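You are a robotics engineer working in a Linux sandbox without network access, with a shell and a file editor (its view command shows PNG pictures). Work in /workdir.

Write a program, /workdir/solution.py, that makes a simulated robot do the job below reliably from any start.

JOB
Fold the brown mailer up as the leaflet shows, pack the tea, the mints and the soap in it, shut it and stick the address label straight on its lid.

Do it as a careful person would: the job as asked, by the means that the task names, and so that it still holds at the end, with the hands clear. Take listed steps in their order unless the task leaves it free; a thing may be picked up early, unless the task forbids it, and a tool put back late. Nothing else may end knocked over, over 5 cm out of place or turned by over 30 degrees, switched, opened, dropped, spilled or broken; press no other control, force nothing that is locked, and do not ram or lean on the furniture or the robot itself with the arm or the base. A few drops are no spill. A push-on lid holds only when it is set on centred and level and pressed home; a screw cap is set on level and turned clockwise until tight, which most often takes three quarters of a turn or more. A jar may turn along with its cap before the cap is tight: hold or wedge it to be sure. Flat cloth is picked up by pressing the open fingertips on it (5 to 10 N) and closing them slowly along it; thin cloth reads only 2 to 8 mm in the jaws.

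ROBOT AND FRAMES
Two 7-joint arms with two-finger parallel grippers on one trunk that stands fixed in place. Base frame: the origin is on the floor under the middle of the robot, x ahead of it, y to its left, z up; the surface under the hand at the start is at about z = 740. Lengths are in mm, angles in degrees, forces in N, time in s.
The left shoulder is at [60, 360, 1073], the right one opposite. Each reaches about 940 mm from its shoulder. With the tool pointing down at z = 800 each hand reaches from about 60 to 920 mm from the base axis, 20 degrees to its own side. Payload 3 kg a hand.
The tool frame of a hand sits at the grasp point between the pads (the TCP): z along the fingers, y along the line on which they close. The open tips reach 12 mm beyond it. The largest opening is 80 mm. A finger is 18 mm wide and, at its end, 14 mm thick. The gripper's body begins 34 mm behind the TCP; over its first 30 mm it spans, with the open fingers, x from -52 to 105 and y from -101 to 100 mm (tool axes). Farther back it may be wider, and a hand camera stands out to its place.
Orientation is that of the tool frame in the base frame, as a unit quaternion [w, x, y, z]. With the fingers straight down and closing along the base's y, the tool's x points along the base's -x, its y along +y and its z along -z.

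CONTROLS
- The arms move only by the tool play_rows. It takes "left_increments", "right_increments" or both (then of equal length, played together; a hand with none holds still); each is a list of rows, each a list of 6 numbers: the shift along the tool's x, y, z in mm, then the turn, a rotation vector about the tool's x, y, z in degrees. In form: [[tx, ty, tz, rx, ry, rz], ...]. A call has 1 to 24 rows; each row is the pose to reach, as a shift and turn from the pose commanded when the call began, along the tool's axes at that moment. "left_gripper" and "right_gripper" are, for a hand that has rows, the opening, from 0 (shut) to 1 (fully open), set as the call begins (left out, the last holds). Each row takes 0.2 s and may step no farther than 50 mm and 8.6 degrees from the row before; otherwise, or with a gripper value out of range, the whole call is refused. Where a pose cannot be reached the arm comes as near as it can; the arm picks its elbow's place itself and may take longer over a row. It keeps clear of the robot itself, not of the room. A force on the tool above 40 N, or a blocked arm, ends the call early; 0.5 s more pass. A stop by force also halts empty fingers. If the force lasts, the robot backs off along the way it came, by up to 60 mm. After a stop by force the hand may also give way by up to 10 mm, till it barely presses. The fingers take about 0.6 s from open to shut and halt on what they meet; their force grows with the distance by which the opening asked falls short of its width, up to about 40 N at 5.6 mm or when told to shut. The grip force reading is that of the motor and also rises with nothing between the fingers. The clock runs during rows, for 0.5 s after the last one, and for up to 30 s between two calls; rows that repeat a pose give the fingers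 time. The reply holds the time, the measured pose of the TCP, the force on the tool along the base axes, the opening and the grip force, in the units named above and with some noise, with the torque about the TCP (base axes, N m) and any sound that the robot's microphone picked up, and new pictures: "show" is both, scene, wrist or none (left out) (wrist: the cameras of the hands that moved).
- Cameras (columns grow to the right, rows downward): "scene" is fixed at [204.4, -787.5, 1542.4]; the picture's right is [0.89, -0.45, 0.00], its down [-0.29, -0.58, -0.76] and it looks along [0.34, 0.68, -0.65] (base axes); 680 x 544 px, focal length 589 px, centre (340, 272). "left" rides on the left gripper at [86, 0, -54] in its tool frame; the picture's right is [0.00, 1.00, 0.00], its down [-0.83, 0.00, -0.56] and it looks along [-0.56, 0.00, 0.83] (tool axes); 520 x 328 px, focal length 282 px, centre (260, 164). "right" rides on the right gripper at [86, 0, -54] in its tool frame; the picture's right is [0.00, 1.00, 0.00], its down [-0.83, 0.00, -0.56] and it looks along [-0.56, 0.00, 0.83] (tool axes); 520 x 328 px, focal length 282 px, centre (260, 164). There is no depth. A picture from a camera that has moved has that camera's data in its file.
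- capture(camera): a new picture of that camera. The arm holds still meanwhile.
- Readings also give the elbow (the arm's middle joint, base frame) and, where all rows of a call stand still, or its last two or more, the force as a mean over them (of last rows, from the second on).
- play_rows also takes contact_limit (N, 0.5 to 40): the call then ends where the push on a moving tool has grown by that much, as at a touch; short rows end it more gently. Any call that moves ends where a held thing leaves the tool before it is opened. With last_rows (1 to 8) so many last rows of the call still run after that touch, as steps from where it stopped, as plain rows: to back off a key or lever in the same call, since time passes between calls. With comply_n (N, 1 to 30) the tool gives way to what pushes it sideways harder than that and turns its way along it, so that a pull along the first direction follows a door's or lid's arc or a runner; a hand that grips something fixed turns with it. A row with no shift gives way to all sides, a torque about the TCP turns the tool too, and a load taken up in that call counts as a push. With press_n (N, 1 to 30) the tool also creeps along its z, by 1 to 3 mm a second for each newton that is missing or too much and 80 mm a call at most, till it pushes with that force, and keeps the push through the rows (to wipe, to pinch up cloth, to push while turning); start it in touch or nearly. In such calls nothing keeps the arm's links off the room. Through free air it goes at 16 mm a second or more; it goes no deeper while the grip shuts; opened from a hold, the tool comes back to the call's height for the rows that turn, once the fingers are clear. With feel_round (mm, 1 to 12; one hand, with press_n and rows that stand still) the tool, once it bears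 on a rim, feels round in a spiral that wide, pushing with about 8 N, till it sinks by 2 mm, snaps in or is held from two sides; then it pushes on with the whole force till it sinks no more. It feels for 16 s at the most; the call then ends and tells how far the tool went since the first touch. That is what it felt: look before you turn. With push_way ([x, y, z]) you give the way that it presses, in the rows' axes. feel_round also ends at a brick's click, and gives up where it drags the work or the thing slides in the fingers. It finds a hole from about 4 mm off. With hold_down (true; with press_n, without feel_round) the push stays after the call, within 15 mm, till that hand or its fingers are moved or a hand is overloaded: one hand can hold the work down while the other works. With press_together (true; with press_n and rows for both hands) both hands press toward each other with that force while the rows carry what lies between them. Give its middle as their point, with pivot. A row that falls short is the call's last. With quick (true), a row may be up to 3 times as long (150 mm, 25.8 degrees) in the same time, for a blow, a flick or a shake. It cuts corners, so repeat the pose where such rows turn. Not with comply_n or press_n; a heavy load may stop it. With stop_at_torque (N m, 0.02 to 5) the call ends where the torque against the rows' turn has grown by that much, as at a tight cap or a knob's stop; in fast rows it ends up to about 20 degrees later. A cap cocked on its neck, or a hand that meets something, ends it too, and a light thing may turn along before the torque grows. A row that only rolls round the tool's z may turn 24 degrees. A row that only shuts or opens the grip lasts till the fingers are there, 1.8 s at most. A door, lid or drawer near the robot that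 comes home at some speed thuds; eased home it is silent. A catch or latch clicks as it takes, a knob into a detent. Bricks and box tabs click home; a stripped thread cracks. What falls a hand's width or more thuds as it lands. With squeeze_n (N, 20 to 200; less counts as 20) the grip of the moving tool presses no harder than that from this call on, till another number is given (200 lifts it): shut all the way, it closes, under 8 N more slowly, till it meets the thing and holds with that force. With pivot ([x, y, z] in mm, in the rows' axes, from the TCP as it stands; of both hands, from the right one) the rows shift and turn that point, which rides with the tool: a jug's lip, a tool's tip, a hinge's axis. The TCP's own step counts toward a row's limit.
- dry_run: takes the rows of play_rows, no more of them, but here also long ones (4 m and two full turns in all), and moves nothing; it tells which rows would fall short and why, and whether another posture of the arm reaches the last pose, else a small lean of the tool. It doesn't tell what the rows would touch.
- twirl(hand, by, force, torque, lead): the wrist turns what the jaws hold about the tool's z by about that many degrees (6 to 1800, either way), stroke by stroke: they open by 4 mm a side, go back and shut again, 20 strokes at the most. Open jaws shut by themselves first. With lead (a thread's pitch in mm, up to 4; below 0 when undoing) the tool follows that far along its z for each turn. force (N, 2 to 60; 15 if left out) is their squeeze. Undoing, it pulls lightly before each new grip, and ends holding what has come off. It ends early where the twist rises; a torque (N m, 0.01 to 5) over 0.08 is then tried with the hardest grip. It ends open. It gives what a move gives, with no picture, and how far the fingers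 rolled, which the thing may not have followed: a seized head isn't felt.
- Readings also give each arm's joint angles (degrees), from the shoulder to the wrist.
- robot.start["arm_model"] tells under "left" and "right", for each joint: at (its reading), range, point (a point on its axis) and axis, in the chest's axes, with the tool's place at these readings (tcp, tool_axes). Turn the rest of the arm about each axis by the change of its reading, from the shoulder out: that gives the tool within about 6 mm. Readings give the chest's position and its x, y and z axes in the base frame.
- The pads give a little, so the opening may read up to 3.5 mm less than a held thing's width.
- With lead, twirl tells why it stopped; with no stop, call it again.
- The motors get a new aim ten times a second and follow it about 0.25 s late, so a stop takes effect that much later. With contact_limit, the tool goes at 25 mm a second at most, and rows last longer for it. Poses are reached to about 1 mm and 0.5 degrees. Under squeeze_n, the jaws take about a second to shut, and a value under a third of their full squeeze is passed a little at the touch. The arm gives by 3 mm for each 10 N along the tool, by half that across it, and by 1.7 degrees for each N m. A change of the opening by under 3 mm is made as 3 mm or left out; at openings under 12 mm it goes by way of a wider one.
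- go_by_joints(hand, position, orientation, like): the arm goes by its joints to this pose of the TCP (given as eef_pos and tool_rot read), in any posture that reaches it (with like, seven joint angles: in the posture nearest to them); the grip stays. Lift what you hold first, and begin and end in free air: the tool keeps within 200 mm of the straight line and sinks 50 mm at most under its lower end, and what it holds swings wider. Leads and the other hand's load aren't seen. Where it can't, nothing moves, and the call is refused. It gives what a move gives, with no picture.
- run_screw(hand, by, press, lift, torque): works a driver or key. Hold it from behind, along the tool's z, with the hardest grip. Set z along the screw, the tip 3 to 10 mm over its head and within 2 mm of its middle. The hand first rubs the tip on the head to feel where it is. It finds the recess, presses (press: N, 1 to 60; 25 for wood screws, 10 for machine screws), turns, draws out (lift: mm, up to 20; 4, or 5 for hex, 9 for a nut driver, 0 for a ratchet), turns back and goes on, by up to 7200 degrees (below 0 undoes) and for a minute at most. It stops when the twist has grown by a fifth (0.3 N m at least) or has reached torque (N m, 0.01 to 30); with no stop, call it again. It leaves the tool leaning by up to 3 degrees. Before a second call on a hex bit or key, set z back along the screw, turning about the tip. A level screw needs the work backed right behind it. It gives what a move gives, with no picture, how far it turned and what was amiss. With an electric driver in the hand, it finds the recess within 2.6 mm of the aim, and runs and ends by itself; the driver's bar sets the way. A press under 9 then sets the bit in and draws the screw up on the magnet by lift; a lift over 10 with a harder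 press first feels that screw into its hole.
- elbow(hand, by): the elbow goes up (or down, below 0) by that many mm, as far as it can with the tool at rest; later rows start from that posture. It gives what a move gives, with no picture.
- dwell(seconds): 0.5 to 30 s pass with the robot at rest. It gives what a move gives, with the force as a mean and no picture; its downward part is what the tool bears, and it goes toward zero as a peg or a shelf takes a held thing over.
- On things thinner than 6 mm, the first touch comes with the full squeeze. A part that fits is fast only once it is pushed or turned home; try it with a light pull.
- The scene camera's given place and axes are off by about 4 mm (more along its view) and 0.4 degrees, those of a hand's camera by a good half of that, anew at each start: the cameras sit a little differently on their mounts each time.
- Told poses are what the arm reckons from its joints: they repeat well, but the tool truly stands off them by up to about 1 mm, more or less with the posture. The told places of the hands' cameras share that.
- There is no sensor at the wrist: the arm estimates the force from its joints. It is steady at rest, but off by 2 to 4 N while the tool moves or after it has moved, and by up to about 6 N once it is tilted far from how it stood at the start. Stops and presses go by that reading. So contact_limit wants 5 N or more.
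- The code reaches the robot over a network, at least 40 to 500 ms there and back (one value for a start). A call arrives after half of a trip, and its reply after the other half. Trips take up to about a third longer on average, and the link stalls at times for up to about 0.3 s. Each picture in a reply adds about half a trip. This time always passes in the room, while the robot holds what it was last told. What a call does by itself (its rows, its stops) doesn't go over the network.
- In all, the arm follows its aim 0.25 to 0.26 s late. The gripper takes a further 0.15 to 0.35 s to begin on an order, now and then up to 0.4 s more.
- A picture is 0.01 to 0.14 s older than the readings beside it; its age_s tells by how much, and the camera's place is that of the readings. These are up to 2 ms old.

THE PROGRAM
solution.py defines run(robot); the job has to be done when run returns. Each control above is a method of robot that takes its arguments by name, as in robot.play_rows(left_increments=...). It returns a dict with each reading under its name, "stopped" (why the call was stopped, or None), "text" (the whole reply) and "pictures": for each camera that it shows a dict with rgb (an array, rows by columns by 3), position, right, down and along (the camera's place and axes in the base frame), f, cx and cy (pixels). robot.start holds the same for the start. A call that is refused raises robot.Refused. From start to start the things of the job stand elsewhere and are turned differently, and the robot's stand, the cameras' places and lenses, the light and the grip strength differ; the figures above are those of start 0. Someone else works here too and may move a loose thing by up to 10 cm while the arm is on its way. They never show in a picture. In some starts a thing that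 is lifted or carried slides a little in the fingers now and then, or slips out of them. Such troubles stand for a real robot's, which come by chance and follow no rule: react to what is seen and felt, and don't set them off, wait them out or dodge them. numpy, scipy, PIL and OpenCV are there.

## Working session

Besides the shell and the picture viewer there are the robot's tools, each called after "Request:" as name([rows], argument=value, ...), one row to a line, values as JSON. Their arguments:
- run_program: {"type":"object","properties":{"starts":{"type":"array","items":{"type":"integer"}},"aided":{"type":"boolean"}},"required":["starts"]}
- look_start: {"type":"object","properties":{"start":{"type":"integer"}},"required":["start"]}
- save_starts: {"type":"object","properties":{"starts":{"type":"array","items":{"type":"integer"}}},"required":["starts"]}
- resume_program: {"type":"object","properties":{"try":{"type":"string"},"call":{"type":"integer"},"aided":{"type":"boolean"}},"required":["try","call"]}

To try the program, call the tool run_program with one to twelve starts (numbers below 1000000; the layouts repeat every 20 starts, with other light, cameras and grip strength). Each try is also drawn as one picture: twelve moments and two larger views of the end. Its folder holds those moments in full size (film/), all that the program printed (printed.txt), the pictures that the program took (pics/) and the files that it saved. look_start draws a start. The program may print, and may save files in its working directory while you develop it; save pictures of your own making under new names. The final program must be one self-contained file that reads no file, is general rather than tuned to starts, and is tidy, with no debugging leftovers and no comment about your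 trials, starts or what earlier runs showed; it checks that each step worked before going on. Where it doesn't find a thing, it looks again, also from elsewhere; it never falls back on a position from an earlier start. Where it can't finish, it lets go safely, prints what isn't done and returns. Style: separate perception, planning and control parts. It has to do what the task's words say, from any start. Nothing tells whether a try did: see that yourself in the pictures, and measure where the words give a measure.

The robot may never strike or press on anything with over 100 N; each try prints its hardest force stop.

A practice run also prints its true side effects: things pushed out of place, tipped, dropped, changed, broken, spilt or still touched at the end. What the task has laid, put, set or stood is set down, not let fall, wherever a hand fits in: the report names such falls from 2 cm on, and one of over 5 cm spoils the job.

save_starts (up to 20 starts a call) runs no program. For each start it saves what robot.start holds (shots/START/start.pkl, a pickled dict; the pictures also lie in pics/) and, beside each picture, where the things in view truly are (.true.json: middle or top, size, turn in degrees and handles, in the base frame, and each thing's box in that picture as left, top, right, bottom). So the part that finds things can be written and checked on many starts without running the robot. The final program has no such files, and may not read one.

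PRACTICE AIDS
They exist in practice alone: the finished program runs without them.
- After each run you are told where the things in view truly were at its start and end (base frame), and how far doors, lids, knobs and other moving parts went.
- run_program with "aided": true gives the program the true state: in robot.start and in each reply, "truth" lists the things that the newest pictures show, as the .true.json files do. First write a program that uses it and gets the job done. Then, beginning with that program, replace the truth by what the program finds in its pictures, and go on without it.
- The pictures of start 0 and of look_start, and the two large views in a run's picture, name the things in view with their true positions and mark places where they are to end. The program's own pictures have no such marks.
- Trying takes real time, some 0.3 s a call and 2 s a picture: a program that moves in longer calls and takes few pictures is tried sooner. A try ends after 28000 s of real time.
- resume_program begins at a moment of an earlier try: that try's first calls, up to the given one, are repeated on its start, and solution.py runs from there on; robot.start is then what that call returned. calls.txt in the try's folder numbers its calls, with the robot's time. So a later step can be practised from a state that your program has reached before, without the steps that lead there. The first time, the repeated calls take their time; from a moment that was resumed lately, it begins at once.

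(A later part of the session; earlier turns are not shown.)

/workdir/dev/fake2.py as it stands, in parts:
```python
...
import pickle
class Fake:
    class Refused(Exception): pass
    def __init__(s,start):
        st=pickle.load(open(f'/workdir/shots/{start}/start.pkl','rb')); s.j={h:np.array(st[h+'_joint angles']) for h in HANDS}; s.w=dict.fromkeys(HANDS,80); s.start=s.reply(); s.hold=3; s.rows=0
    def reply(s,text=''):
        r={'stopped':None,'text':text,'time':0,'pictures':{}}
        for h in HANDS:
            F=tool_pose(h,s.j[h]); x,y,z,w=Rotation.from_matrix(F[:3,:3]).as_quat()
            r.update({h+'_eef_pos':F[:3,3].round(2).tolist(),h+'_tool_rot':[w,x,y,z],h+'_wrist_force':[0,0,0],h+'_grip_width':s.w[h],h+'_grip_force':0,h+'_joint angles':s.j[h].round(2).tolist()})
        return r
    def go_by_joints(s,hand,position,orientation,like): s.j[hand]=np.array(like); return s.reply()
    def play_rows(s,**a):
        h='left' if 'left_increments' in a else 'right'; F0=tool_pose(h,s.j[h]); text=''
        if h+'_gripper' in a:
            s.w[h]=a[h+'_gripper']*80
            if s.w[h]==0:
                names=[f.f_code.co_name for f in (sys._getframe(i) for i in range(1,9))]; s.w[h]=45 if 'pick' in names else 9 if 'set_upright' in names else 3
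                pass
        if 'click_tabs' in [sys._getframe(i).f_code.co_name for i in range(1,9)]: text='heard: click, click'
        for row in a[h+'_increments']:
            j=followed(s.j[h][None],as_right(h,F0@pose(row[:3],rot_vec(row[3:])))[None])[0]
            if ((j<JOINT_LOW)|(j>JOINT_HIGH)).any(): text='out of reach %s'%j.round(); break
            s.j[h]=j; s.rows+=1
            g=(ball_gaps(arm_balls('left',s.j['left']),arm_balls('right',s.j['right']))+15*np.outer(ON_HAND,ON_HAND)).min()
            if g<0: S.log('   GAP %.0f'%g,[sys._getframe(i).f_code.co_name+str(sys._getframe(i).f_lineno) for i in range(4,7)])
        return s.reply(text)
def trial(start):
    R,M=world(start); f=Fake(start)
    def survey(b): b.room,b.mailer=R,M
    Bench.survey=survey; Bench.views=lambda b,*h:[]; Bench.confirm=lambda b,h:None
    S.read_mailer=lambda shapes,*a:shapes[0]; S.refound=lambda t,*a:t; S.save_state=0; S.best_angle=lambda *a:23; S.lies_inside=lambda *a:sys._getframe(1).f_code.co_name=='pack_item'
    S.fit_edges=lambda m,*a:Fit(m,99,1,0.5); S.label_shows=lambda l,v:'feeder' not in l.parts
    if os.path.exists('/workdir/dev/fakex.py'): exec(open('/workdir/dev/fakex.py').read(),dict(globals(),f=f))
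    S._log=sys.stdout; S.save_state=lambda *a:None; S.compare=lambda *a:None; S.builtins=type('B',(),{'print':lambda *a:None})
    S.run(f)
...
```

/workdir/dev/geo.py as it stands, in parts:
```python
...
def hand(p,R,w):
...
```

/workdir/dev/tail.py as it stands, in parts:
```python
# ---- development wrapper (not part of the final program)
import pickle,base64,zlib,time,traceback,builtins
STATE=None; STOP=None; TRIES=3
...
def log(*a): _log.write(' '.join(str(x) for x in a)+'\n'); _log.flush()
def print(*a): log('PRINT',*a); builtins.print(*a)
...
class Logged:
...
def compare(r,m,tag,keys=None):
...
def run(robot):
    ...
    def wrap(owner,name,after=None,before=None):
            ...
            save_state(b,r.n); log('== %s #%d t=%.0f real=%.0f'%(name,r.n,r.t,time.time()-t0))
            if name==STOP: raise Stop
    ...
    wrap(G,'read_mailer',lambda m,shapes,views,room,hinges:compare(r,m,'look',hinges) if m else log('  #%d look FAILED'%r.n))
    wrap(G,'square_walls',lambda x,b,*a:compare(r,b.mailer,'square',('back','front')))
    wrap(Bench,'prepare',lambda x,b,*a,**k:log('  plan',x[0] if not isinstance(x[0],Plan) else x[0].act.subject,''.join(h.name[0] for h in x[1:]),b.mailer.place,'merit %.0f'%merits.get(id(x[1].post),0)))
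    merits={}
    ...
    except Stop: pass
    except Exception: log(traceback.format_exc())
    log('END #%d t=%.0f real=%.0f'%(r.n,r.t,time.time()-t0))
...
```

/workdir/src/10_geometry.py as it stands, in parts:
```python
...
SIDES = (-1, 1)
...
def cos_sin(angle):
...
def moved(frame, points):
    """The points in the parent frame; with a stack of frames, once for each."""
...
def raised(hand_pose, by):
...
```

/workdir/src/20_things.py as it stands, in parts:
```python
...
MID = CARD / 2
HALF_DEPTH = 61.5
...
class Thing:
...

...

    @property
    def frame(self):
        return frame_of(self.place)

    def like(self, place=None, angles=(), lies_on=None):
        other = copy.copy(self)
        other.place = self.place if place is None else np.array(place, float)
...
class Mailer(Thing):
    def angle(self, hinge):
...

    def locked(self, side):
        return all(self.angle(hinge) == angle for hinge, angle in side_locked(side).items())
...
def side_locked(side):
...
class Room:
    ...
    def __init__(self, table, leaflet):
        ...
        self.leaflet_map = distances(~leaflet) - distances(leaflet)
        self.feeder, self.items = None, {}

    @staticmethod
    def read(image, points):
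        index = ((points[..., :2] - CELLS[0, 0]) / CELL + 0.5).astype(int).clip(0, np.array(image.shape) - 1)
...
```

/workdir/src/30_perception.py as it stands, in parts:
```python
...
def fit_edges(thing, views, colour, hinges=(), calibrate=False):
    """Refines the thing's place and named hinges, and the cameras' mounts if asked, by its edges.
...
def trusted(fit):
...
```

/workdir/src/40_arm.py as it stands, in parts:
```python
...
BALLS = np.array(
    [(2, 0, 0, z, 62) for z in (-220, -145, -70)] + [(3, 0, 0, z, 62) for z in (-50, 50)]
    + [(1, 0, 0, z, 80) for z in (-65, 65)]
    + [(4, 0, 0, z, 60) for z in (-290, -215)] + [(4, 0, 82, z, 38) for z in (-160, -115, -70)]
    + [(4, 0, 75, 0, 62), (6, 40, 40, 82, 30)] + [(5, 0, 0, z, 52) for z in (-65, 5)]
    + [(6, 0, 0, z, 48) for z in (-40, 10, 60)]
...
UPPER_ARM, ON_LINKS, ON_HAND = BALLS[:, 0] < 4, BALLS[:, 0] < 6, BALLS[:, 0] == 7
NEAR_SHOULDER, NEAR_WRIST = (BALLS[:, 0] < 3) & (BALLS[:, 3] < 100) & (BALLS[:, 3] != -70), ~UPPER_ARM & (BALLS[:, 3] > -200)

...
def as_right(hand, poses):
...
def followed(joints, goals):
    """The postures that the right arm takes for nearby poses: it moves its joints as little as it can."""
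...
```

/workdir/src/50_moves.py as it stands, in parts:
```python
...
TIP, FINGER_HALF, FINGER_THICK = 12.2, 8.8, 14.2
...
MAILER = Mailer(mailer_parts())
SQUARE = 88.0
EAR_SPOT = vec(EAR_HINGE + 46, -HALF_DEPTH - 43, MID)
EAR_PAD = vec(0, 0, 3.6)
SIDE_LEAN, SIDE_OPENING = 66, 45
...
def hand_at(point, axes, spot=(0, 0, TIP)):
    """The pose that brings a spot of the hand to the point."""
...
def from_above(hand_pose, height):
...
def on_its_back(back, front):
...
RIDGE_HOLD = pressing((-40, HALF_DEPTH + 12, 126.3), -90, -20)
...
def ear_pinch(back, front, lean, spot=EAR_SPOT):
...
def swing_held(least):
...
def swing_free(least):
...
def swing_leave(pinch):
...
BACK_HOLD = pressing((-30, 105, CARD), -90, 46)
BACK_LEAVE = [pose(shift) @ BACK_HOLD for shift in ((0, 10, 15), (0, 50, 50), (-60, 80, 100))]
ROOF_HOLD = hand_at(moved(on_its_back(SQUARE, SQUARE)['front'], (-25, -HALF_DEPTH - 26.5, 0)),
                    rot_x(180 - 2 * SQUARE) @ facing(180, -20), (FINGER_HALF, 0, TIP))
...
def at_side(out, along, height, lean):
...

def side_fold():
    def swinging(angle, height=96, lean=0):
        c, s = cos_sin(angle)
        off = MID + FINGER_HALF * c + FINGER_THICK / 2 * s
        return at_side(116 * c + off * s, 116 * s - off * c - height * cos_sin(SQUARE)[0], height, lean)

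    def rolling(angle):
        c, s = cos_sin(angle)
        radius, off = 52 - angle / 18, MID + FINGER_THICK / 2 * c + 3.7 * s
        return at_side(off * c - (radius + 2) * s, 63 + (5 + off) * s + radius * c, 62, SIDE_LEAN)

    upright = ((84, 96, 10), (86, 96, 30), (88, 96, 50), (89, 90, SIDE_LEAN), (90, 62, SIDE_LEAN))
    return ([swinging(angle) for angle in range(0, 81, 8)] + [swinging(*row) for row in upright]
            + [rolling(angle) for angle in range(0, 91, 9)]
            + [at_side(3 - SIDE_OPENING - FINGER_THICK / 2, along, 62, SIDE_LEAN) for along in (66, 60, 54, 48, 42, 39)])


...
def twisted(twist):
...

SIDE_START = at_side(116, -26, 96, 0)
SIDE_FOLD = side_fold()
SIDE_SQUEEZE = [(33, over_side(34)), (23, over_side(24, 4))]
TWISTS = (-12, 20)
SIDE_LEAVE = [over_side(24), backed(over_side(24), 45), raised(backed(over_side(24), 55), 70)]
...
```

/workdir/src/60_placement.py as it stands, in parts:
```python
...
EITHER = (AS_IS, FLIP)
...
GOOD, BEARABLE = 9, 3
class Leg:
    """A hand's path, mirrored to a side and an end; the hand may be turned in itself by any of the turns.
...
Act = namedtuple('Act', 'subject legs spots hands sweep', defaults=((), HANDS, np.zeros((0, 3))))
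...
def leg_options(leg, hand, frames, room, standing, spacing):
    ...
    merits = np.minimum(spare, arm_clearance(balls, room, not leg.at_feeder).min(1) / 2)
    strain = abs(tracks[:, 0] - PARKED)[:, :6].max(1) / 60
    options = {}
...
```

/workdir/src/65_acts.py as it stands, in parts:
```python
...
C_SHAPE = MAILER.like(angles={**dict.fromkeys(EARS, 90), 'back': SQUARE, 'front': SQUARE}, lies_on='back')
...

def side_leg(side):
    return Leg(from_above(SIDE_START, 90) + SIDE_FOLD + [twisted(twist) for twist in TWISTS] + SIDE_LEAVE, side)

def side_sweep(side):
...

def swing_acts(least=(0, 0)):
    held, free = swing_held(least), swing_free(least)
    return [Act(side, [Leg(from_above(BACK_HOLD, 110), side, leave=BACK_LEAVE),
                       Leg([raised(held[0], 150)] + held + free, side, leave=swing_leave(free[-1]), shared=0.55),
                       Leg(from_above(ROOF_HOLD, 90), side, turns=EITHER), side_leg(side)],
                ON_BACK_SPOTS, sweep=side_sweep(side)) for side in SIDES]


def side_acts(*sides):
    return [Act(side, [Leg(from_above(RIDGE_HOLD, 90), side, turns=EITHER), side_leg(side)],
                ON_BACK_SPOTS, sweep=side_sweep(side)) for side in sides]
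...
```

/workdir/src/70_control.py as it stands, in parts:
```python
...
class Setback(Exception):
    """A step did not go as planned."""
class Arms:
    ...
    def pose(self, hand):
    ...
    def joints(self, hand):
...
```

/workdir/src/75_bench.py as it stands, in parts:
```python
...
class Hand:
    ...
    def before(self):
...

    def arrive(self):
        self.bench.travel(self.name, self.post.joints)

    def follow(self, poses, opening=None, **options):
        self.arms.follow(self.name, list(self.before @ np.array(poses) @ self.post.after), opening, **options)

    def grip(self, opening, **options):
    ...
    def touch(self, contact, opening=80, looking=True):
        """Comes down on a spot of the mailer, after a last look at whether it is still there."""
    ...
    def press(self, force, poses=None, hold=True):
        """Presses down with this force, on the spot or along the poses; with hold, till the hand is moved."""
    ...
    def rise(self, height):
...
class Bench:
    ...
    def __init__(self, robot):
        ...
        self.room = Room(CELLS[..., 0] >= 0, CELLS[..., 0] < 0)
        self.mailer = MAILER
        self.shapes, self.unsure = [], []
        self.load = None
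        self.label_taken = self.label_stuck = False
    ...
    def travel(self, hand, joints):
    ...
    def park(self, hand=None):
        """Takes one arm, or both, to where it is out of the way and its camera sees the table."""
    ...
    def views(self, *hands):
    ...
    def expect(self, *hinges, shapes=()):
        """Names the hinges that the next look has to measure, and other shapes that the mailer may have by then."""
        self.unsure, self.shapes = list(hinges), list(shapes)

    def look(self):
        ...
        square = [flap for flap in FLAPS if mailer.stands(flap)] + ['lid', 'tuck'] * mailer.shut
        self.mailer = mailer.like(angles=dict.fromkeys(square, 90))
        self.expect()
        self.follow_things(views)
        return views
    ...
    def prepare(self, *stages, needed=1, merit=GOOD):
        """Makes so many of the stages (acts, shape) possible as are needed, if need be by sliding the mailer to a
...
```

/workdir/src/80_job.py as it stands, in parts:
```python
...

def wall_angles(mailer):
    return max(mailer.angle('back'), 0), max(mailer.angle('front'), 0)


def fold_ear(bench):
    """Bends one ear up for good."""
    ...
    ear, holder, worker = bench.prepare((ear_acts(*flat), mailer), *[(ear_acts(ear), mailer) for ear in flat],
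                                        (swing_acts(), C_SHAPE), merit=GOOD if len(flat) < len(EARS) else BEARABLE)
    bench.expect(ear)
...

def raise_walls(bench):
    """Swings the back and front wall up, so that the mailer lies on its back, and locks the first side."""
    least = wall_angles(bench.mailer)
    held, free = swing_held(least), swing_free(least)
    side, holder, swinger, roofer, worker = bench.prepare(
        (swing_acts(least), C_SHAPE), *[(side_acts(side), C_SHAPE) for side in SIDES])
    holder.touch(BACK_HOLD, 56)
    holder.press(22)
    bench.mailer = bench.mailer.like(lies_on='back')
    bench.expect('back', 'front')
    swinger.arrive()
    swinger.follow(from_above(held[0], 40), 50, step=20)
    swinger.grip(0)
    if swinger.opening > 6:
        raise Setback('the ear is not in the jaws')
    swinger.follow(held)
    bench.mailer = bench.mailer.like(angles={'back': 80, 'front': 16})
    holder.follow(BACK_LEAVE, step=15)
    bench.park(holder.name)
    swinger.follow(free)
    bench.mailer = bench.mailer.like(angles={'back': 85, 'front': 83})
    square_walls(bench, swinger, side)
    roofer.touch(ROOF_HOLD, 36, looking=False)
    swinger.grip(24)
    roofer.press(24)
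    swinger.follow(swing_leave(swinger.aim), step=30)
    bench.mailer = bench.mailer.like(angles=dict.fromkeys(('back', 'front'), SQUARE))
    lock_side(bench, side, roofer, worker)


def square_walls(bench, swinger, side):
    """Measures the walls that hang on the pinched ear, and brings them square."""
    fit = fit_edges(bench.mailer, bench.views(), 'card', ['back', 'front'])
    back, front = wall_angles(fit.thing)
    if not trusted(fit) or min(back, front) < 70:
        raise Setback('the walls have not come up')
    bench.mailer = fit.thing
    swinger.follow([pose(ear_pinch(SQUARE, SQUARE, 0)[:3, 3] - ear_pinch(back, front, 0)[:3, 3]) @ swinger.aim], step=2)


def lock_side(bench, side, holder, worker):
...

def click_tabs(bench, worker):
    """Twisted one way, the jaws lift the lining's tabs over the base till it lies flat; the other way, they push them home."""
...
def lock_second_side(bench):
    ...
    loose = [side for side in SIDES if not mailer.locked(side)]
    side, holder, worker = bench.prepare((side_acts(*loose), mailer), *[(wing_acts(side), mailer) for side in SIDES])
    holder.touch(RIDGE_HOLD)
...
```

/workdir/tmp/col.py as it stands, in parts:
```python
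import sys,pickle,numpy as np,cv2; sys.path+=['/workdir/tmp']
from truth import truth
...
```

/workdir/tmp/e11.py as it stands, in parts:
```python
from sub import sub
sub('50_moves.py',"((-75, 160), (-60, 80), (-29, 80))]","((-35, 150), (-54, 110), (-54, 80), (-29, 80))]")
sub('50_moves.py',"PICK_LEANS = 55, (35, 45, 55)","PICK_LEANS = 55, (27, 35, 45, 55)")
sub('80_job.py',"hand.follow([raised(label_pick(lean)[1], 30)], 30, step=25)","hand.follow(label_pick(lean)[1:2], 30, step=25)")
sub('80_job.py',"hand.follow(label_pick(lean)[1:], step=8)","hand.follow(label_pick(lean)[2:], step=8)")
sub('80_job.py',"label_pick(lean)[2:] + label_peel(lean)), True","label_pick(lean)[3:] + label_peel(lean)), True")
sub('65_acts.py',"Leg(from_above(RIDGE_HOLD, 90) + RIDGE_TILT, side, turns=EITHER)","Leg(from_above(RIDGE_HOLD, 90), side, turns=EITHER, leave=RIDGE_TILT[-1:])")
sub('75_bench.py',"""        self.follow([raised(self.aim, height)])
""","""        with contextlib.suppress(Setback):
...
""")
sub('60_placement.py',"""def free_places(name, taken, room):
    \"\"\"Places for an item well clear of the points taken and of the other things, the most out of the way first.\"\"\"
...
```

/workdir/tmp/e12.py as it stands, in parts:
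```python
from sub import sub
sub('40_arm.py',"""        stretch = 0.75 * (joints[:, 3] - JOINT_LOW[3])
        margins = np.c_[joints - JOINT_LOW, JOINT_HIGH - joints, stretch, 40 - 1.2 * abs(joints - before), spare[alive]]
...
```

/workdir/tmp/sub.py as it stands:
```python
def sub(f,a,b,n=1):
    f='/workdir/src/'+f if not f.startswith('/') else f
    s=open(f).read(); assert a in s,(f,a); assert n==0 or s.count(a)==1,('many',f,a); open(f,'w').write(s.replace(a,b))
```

```bash
cd /workdir/tmp && python - <<'E'
from sub import sub
sub('40_arm.py','''(BALLS[:, 0] < 3) & (BALLS[:, 3] < 100) & (BALLS[:, 3] != -70), ~UPPER''','''BALLS[:, 0] < 3, ~UPPER''')
sub('50_moves.py','''ROOF_HOLD = hand_at(moved(on_its_back(SQUARE, SQUARE)['front'], (-25, -HALF_DEPTH - 26.5, 0)),''',
'''# One fingertip by the front wall's crease and one far out on it, so that the hand's tilt sets the wall's.
ROOF_HOLD = hand_at(moved(on_its_back(SQUARE, SQUARE)['front'], (-25, -HALF_DEPTH - 30, 0)),''')
sub('50_moves.py','''def side_fold():
    def swinging(angle, height=96, lean=0):
        c, s = cos_sin(angle)
        off = MID + FINGER_HALF * c + FINGER_THICK / 2 * s
        return at_side(116 * c + off * s, 116 * s - off * c - height * cos_sin(SQUARE)[0], height, lean)

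    def rolling(angle):
        c, s = cos_sin(angle)
        radius, off = 52 - angle / 18, MID + FINGER_THICK / 2 * c + 3.7 * s
        return at_side(off * c - (radius + 2) * s, 63 + (5 + off) * s + radius * c, 62, SIDE_LEAN)

    upright = ((84, 96, 10), (86, 96, 30), (88, 96, 50), (89, 90, SIDE_LEAN), (90, 62, SIDE_LEAN))
    return ([swinging(angle) for angle in range(0, 81, 8)] + [swinging(*row) for row in upright]
            + [rolling(angle) for angle in range(0, 91, 9)]
            + [at_side(3 - SIDE_OPENING - FINGER_THICK / 2, along, 62, SIDE_LEAN) for along in (66, 60, 54, 48, 42, 39)])
''','''def side_fold(wall=0, bend=0):
    """For a side wall that stands at this angle, with its lining bent from it by that one."""
    def swinging(angle, height=96, lean=0, gap=0):
        (c, s), (c2, s2) = cos_sin(angle), cos_sin(angle + bend)
        off = MID + FINGER_HALF * abs(c2) + FINGER_THICK / 2 * abs(s2) + gap
        return at_side(65 * c + 51 * c2 + off * s2, 65 * s + 51 * s2 - off * c2 - height * cos_sin(SQUARE)[0], height, lean)

    def rolling(angle):
        c, s = cos_sin(angle)
        radius, off = 52 - angle / 18, MID + FINGER_THICK / 2 * c + 3.7 * s
        return at_side(off * c - (radius + 2) * s, 63 + (5 + off) * s + radius * c, 62, SIDE_LEAN)

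    upright = ((84, 96, 10), (86, 96, 30), (88, 96, 50), (89, 90, SIDE_LEAN), (90, 62, SIDE_LEAN))
    return ([swinging(wall, gap=13)] + [swinging(angle) for angle in range(0, 81, 8) if angle >= wall]
            + [swinging(*row) for row in upright] + [rolling(angle) for angle in range(0, 91, 9) if angle >= bend]
            + [at_side(3 - SIDE_OPENING - FINGER_THICK / 2, along, 62, SIDE_LEAN) for along in (66, 60, 54, 48, 42, 39)])
''')
sub('50_moves.py','''SIDE_START = at_side(116, -26, 96, 0)
SIDE_FOLD = side_fold()
''','')
sub('20_things.py','''    def locked(self, side):''','''    def side_shape(self, side):
        """The angle of a side wall that is not locked, and of its lining from it."""
        angles = self.angle(('wall', side)), self.angle(('rim', side)) + self.angle(('lining', side))
        return tuple(min(angle, 90) * (angle > 8) for angle in angles)

    def locked(self, side):''')
sub('65_acts.py','''def side_leg(side):
    return Leg(from_above(SIDE_START, 90) + SIDE_FOLD + [twisted(twist) for twist in TWISTS] + SIDE_LEAVE, side)''',
'''def side_leg(mailer, side):
    fold = side_fold(*mailer.side_shape(side))
    return Leg([raised(fold[0], 90)] + fold + [twisted(twist) for twist in TWISTS] + SIDE_LEAVE, side)''')
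sub('65_acts.py','''def swing_acts(least=(0, 0)):
    held, free = swing_held(least), swing_free(least)
''','''def swing_acts(mailer):
    """Each with the first side's fold; the hands can't get at the ear beside a side wall that stands up."""
    held, free = swing_held(mailer.wall_angles), swing_free(mailer.wall_angles)
    lowest = min(mailer.side_shape(side)[0] for side in SIDES)
''')
sub('65_acts.py','''turns=EITHER), side_leg(side)],
                ON_BACK_SPOTS, sweep=side_sweep(side)) for side in SIDES]''','''turns=EITHER), side_leg(mailer, side)],
                ON_BACK_SPOTS, sweep=side_sweep(side)) for side in SIDES if mailer.side_shape(side)[0] < lowest + 20]''')
sub('65_acts.py','''def side_acts(*sides):
    return [Act(side, [Leg(from_above(RIDGE_HOLD, 90), side, turns=EITHER), side_leg(side)],''','''def side_acts(mailer, *sides):
    return [Act(side, [Leg(from_above(RIDGE_HOLD, 90), side, turns=EITHER), side_leg(mailer, side)],''')
sub('20_things.py','''    @property
    def boxed(self):''','''    @property
    def wall_angles(self):
        return max(self.angle('back'), 0), max(self.angle('front'), 0)

    @property
    def boxed(self):''')
sub('80_job.py','''def wall_angles(mailer):
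    return max(mailer.angle('back'), 0), max(mailer.angle('front'), 0)


''','')
sub('80_job.py','(swing_acts(), C_SHAPE), merit','(swing_acts(mailer), C_SHAPE), merit')
s=open('/workdir/src/80_job.py').read()
a=s.index('def raise_walls'); b=s.index('def click_tabs')
s=s[:a]+'''def raise_walls(bench):
    """Swings the back and front wall up, so that the mailer lies on its back, and locks the first side."""
    mailer = bench.mailer
    held, free = swing_held(mailer.wall_angles), swing_free(mailer.wall_angles)
    side, holder, swinger, roofer, worker = bench.prepare(
        (swing_acts(mailer), C_SHAPE), *[(side_acts(mailer, side), C_SHAPE) for side in SIDES])
    holder.touch(BACK_HOLD, 56)
    holder.press(22)
    bench.mailer = bench.mailer.like(lies_on='back')
    bench.expect('back', 'front', shapes=[bench.mailer, bench.mailer.like(angles=SPRUNG_BACK)])
    swinger.arrive()
    swinger.follow(from_above(held[0], 40), 50, step=20)
    swinger.grip(0)
    if swinger.opening > 6:
        raise Setback('the ear is not in the jaws')
    swinger.follow(held)
    bench.mailer = bench.mailer.like(angles={'back': 80, 'front': 16})
    holder.follow(BACK_LEAVE, step=15)
    bench.park(holder.name)
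    swinger.follow(free)
    bench.mailer = bench.mailer.like(angles={'back': 85, 'front': 83})
    square_by_ear(bench, swinger)
    roofer.touch(ROOF_HOLD, 30, looking=False)
    swinger.grip(24)
    roofer.press(24)
    swinger.follow(swing_leave(swinger.aim), step=30)
    worker.arrive()
    square_by_roof(bench, roofer, side)
    lock_side(bench, side, roofer, worker)


def square_by_ear(bench, swinger):
    """Measures the walls that hang on the pinched ear, and brings them about square."""
    fit = fit_edges(bench.mailer, bench.views(), 'card', ['back', 'front'])
    back, front = fit.thing.wall_angles
    if not trusted(fit) or min(back, front) < 65:
        raise Setback('the walls have not come up')
    shift = ear_pinch(SQUARE, SQUARE, 0)[:3, 3] - ear_pinch(back, max(front, 78), 0)[:3, 3]
    bench.mailer = fit.thing.like(angles=dict.fromkeys(('back', 'front'), SQUARE))
    with contextlib.suppress(Setback):
        swinger.follow([pose(shift) @ swinger.aim], step=2, contact_limit=18)


def square_by_roof(bench, roofer, side):
    """A side wall jams on the table if the base leans back, and its lining on the ears if the base leans forward."""
    for _ in range(4):
        fit = fit_edges(bench.mailer, bench.views(), 'card', ['back', ('wall', side)])
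        if not trusted(fit):
            raise Setback('the walls are not to be made out')
        short = SQUARE - fit.thing.angle('back')
        bench.mailer = bench.mailer.like(fit.thing.place)
        if abs(short) < 0.8:
            return
        roofer.press(24, [pose((0, 2 * HALF_DEPTH * math.radians(short), 0)) @ roofer.aim] * 4)


def lock_side(bench, side, holder, worker):
    """Folds a side wall round the ears, rolls its lining in and squeezes it till its tabs click."""
    fold = side_fold(*bench.mailer.side_shape(side))
    bench.expect(*side_locked(side))
    worker.follow(from_above(fold[0], 30), SIDE_OPENING)
    worker.follow(fold, step=20)
    for opening, hand_pose in SIDE_SQUEEZE:
        worker.follow([hand_pose], step=3, turn=3)
        worker.grip(opening)
    if any(click_tabs(bench, worker) for _ in range(4)):
        bench.settle(bench.mailer.like(angles={**side_locked(side), 'back': 90, 'front': 90}))
    worker.follow(SIDE_LEAVE[:1], 24, step=4, turn=4)
    worker.follow(SIDE_LEAVE[1:], step=20)
    holder.rise(90)
    bench.look()


'''+s[b:]
s=s.replace('bench.prepare((side_acts(*loose), mailer)','bench.prepare((side_acts(mailer, *loose), mailer)')
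s=s.replace('''    holder.press(22)
    lock_side(bench''','''    holder.press(22)
    worker.arrive()
    lock_side(bench''')
open('/workdir/src/80_job.py','w').write(s)
sub('75_bench.py','''        self.unsure, self.shapes = list(hinges), list(shapes)
''','''        self.unsure += [hinge for hinge in hinges if hinge not in self.unsure]
        self.shapes += shapes

    def settle(self, mailer):
        self.mailer, self.unsure, self.shapes = mailer, [], []
''')
sub('75_bench.py','''        self.mailer = mailer.like(angles=dict.fromkeys(square, 90))
        self.expect()
''','''        self.settle(mailer.like(angles=dict.fromkeys(square, 90)))
''')
sub('75_bench.py','''        self.mailer = MAILER
        self.shapes, self.unsure = [], []
''','''        self.mailer, self.unsure, self.shapes = MAILER, [], []
''')
sub('50_moves.py','''SQUARE = 88.0
''','''SQUARE = 88.0
SPRUNG_BACK = {'back': 47, 'front': 52}
''')
sub('/workdir/dev/tail.py',"""    wrap(G,'square_walls',lambda x,b,*a:compare(r,b.mailer,'square',('back','front')))
""","""    wrap(G,'fit_edges',lambda x,m,v,c,h=(),**k:sys._getframe(2).f_code.co_name.startswith('square') and compare(r,x.thing,'square %.2f %.1f %.1f'%(x.share,x.doubt,x.thing.angle('back')),('back','front',*h)))
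""")
sub('/workdir/dev/tail.py','import pickle,','import sys,pickle,')
sub('/workdir/dev/tail.py',"except Exception: log(traceback.format_exc())","except Exception: print(traceback.format_exc())")
E
cd .. && grep -n "SIDE_START\|SIDE_FOLD\|swing_acts\|side_acts" src/*.py tmp/t14.py | cut -c1-140; ./dv && sed -i 's/S.fit_edges=lambda m,\*a:Fit/S.fit_edges=lambda m,*a,**k:Fit/' dev/fake2.py && time tmp/fkall.sh 2 3 14 19 && python tmp/fksum.py 2>&1 | tail -22
```

```text
src/65_acts.py:22:def swing_acts(mailer):
src/65_acts.py:32:def side_acts(mailer, *sides):
src/80_job.py:13:                                        (swing_acts(mailer), C_SHAPE), merit=GOOD if len(flat) < len(EARS) else BEARABLE)
src/80_job.py:45:        (swing_acts(mailer), C_SHAPE), *[(side_acts(mailer, side), C_SHAPE) for side in SIDES])
src/80_job.py:132:    side, holder, worker = bench.prepare((side_acts(mailer, *loose), mailer), *[(wing_acts(side), mailer) for side in SIDE
tmp/t14.py:11:if __name__=='__main__': table(swing_acts(),C_SHAPE,R,ys=(0,120))
0 e25 e25 e>25 e16 W14 S>20 wm25 w15 U23 p>22,15,15 p25,25 p25,25 L22 t17 k17 real=18
1 e25 e25 em>14 e10 W13 S>17 w15 w>16 U21 p17,22,22 p20,20 p23,23 L17 t17 k17 real=18
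2 e11 e>25 e16 e14 Wmmm>10 S>m15 w>16 w13 U14 p>16,25,25 p24,24 p25,25 L16 t17 k17 real=47
3 e3 emm>25 e25 e12 W>13 S>16 w14 w>16 U11 p>16,23,23 p16,16 p25,25 L16 t17 k17 real=51
4 e25 em>19 e19 e25 W10 S>20 w17 w11 U18 p>13,25,25 p25,25 p25,25 L13 t17 k17 real=19
5 e23 e25 e14 e13 Wmm>14 S>16 w14 w>16 U11 p>16,25,25 p25,25 p25,25 L16 t17 k17 real=35
6 e12 e10 em>24 e13 W>12 S12 w>18 w>14 U24 p>19,22,22 p19,19 p22,22 L19 t17 k17 real=41
7 e19 e25 e18 em>19 W14 S>20 w17 w11 U18 p>19,18,18 p25,25 p25,25 L19 t17 k17 real=20
8 e25 e25 e15 e>15 Wmm>14 S>15 w>13 w>18 U14 p>13,25,25 p25,25 p25,25 L13 t! t! t! real=65
9 e25 e15 e>20 e12 W>14 S14 w>16 w13 U14 p>16,25,25 p25,25 p25,25 L16 t17 k17 real=44
10 e17 e13 emmm>25 e13 W>8 S>14 w11 w>4 U24 p>18,25,25 p22,22 p24,24 L18,! L18,! L18,! real=34
11 e13 e12 e11 em>16 W12 S>17 w15 w>16 U21 p17,22,22 p20,20 p23,23 L17 t17 k17 real=19
12 em7 em>19 e25 e21 Wm>14 S>15 w>16 w13 U14 p>16,25,25 p25,25 p25,25 L16 t17 k17 real=46
13 e17 e14 e12 emm>20 W>16 Sm14 w15 w>14 U17 p>19,22,22 p19,19 p22,22 L19 t17 k17 real=34
14 e22 e19 e18 em>17 Wm>16 S10 w15 w>16 U17 p>19,19,19 p17,17 p19,19 L19 t17 k17 real=27
15 e25 e16 e10 e>19 W14 S>20 w17 wm11 U18 p>20,25,25 p25,25 p25,25 L20 t17 k17 real=18
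16 e20 e14 e12 e>13 W>17 S>16 wm16 w>16 U16 p>18,25,25 p25,25 p25,25 L18 t17 k17 real=38
17 e25 e20 e16 e>23 W12 S>20 w17 w11 U18 p>13,25,25 p25,25 p25,25 L13 t17 k17 real=20
18 e25 e23 em>22 e17 W>16 S>21 w25 w17 U23 p>20,16,16 p13,13 p15,15 L20 t17 k17 real=22
19 e25 e25 em>20 e17 W>14 S14 w>16 w13 U14 p>16,25,25 p25,25 p25,25 L16 t17 k17 real=37
real	1m28.248s
user	2m37.138s
sys	0m4.625s
```

```bash
cd /workdir && cat > dev/fakex.py <<'E'
_p=f.play_rows
def pr(**a):
    r=_p(**a); names=[sys._getframe(i).f_code.co_name for i in range(1,7)]
    if 'shut_lid' in names:
        h='left' if 'left_increments' in a else 'right'; S.log('     ',h,len(a[h+'_increments']),f.j[h].round(),r['text'])
    return r
f.play_rows=pr
_b=S.best_plan
def bp(acts,shape,frame,room):
    p=_b(acts,shape,frame,room)
    if p and p.act.subject=='lid':
        leg,post=p.act.legs[1],p.posts[1]; path=S.as_right(post.hand,frame@post.before@leg.path@post.after); j=post.joints[None]; T=[]
        for g in path: j=S.followed(j,g[None]); T.append(j[0])
        S.LAST=np.array(T)
    return p
S.best_plan=bp
_s=S.shut_lid
def sl(b):
    try: _s(b)
    finally: S.log(S.LAST.round()); os._exit(0)
S.shut_lid=sl
E
python dev/fake2.py 10 > tmp/o.txt 2>&1; sed -n '/== shut_lid/,$p' tmp/o.txt | cut -c1-150
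```

```text
(no output)
```

```bash
cd /workdir && tail -12 tmp/o.txt | cut -c1-200
```

```text
== set_upright #282 t=0 real=24
  plan -1 r [280.  40. -90.] merit 14
PRINT set the box upright: the side wall is not in the jaws
== set_upright #292 t=0 real=24
  plan -1 r [280.  40. -90.] merit 14
PRINT set the box upright: the side wall is not in the jaws
PRINT not done: set the box upright
PRINT not done: pack the tea, mints, soap
PRINT not done: shut the lid
PRINT not done: take the label
PRINT not done: stick the label on
END #302 t=0 real=24
```

```bash
cd /workdir && python - <<'E'
s=open('dev/fake2.py').read()
s=s.replace("names=[f.f_code.co_name for f in (sys._getframe(i) for i in range(1,9))]","names=stack()").replace("[sys._getframe(i).f_code.co_name for i in range(1,9)]","stack()").replace("class Fake:","""def stack():
    f,n=sys._getframe(),[]
    while f: n.append(f.f_code.co_name); f=f.f_back
    return n
class Fake:""")
open('dev/fake2.py','w').write(s)
E
python dev/fake2.py 10 > tmp/o.txt 2>&1; sed -n '/== shut_lid/,$p' tmp/o.txt | cut -c1-150;  grep -c . tmp/o.txt
```

```text
== shut_lid #341 t=0 real=37
  plan lid rl [380.  60. 170.] merit 18
      right 6 [-39.  57.  58. 145. 122.  30. -26.] 
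      right 4 [-36.  58.  58. 143. 124.  30. -27.] 
      left 5 [-22. -14.  71. 139.  19.  47.  26.] 
      left 4 [-22. -14.  71. 139.  19.  47.  26.] 
      left 24 [-13.  25.  26. 146.  90.  87. -79.] 
      left 24 [-17.  22.  20. 147.  80.  83. -77.] 
      left 6 [ -9.  -1.  27. 153.  87.  67. -61.] 
      left 4 [ -9.  -1.  27. 153.  87.  67. -61.] 
      left 1 [-13.  -4.  23. 154.  80.  72. -59.] 
      left 10 [-19. -21.  64. 144.  26.  48.  15.] 
      left 24 [-35.   2.  75. 154.  17.  21.  13.] 
      left 24 [  2.   8.  34. 152. -18.  23.  42.] 
      left 7 [  5.  13.  30. 150. -28.  23.  51.] 
      left 7 [  2.  -2.  37. 152.  -6.  32.  34.] 
      right 6 [-63.  48.  87. 156. 122.  21. -11.] 
[[-16. -22.  62. 135.  23.  58.  22.]
 [-18. -19.  66. 137.  22.  53.  23.]
 [-22. -14.  71. 139.  19.  47.  26.]
 [-13. -15.  60. 144.  31.  42.  14.]
 [ -7. -15.  52. 147.  46.  40.  -0.]
 [ -3. -14.  45. 150.  60.  40. -15.]
 [ -1. -13.  40. 151.  71.  43. -28.]
 [ -1. -11.  36. 152.  79.  48. -38.]
 [ -2.  -8.  33. 152.  85.  53. -47.]
 [ -4.  -4.  30. 153.  89.  60. -55.]
 [ -6.   1.  28. 152.  92.  66. -61.]
 [ -7.   7.  27. 152.  93.  73. -67.]
 [ -9.  13.  25. 150.  92.  79. -73.]
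 [-10.  21.  24. 148.  91.  85. -77.]
 [-11.  16.  22. 150.  88.  82. -74.]
 [-13.  19.  20. 149.  84.  83. -76.]
 [-15.  22.  17. 147.  80.  83. -77.]
 [-12.  13.  20. 150.  83.  78. -72.]
 [ -8.   2.  23. 153.  86.  70. -64.]
 [-10.  -4.  21. 154.  80.  72. -59.]
 [ -7. -13.  26. 155.  77.  62. -47.]
 [ -4. -19.  32. 154.  69.  53. -33.]
 [ -4. -22.  38. 152.  55.  49. -16.]
 [ -7. -24.  46. 148.  39.  50.   1.]
 [-12. -24.  55. 142.  24.  56.  16.]
 [-15. -20.  59. 144.  23.  49.  17.]
 [-18. -14.  64. 146.  19.  42.  20.]
 [-22. -10.  66. 149.  16.  36.  20.]
 [-25.  -1.  65. 153.  16.  25.  16.]
 [-27.  10.  65. 155.  26.  14.   2.]
 [-35.  21.  69. 156.  34.   8. -12.]
 [-16.  12.  53. 156.  25.  11.   1.]
 [ -0.   8.  37. 155.   8.  15.  18.]
 [ 10.   7.  27. 153.  -9.  21.  35.]
 [ 10.  -2.  29. 152.  -7.  32.  35.]]
99
```

```bash
cd /workdir/tmp && python - <<'E'
from sub import sub
sub('20_things.py','''        self.feeder, self.items = None, {}
''','''        self.feeder, self.items = None, {}
        # Hands and postures from which a move has failed here.
        self.shunned = []
''')
sub('60_placement.py','''    strain = abs(''','''    for joints in (joints for name, joints in room.shunned if name == hand):
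        merits = np.where(abs(tracks[:, 0] - joints).max(1) < 15, np.minimum(merits, BEARABLE + 1.5), merits)
    strain = abs(''')
sub('75_bench.py','''    def arrive(self):
        self.bench.travel(self.name, self.post.joints)

    def follow(self, poses, opening=None, **options):
        self.arms.follow(self.name, list(self.before @ np.array(poses) @ self.post.after), opening, **options)
''','''    @contextlib.contextmanager
    def noting_failure(self):
        try:
            yield
        except Setback:
            self.bench.room.shunned.append((self.name, self.post.joints))
            raise

    def arrive(self):
        with self.noting_failure():
            self.bench.travel(self.name, self.post.joints)

    def follow(self, poses, opening=None, **options):
        with self.noting_failure():
            self.arms.follow(self.name, list(self.before @ np.array(poses) @ self.post.after), opening, **options)

    def feel(self, poses, step, force):
        """Follows the poses, but only till the hand meets this force."""
        with contextlib.suppress(Setback):
            self.arms.follow(self.name, list(self.before @ np.array(poses) @ self.post.after), step=step, contact_limit=force)
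''')
sub('75_bench.py','''        with contextlib.suppress(Setback):
            hand.follow(way[-1:], step=2, contact_limit=6)
''','''        hand.feel(way[-1:], 2, 6)
''')
sub('80_job.py','''    with contextlib.suppress(Setback):
        swinger.follow([pose(shift) @ swinger.aim], step=2, contact_limit=18)
''','''    swinger.feel([pose(shift) @ swinger.aim], 2, 18)
''')
E
cd .. && rm dev/fakex.py && ./dv && python dev/fake2.py 0 > tmp/o.txt 2>&1; tail -4 tmp/o.txt
```

```text
  plan 55 rl [520.  -0. 150.] merit 17
== stick_label #311 t=0 real=20
  plan 55 rl [520.  -0. 150.] merit 17
END #339 t=0 real=20
```

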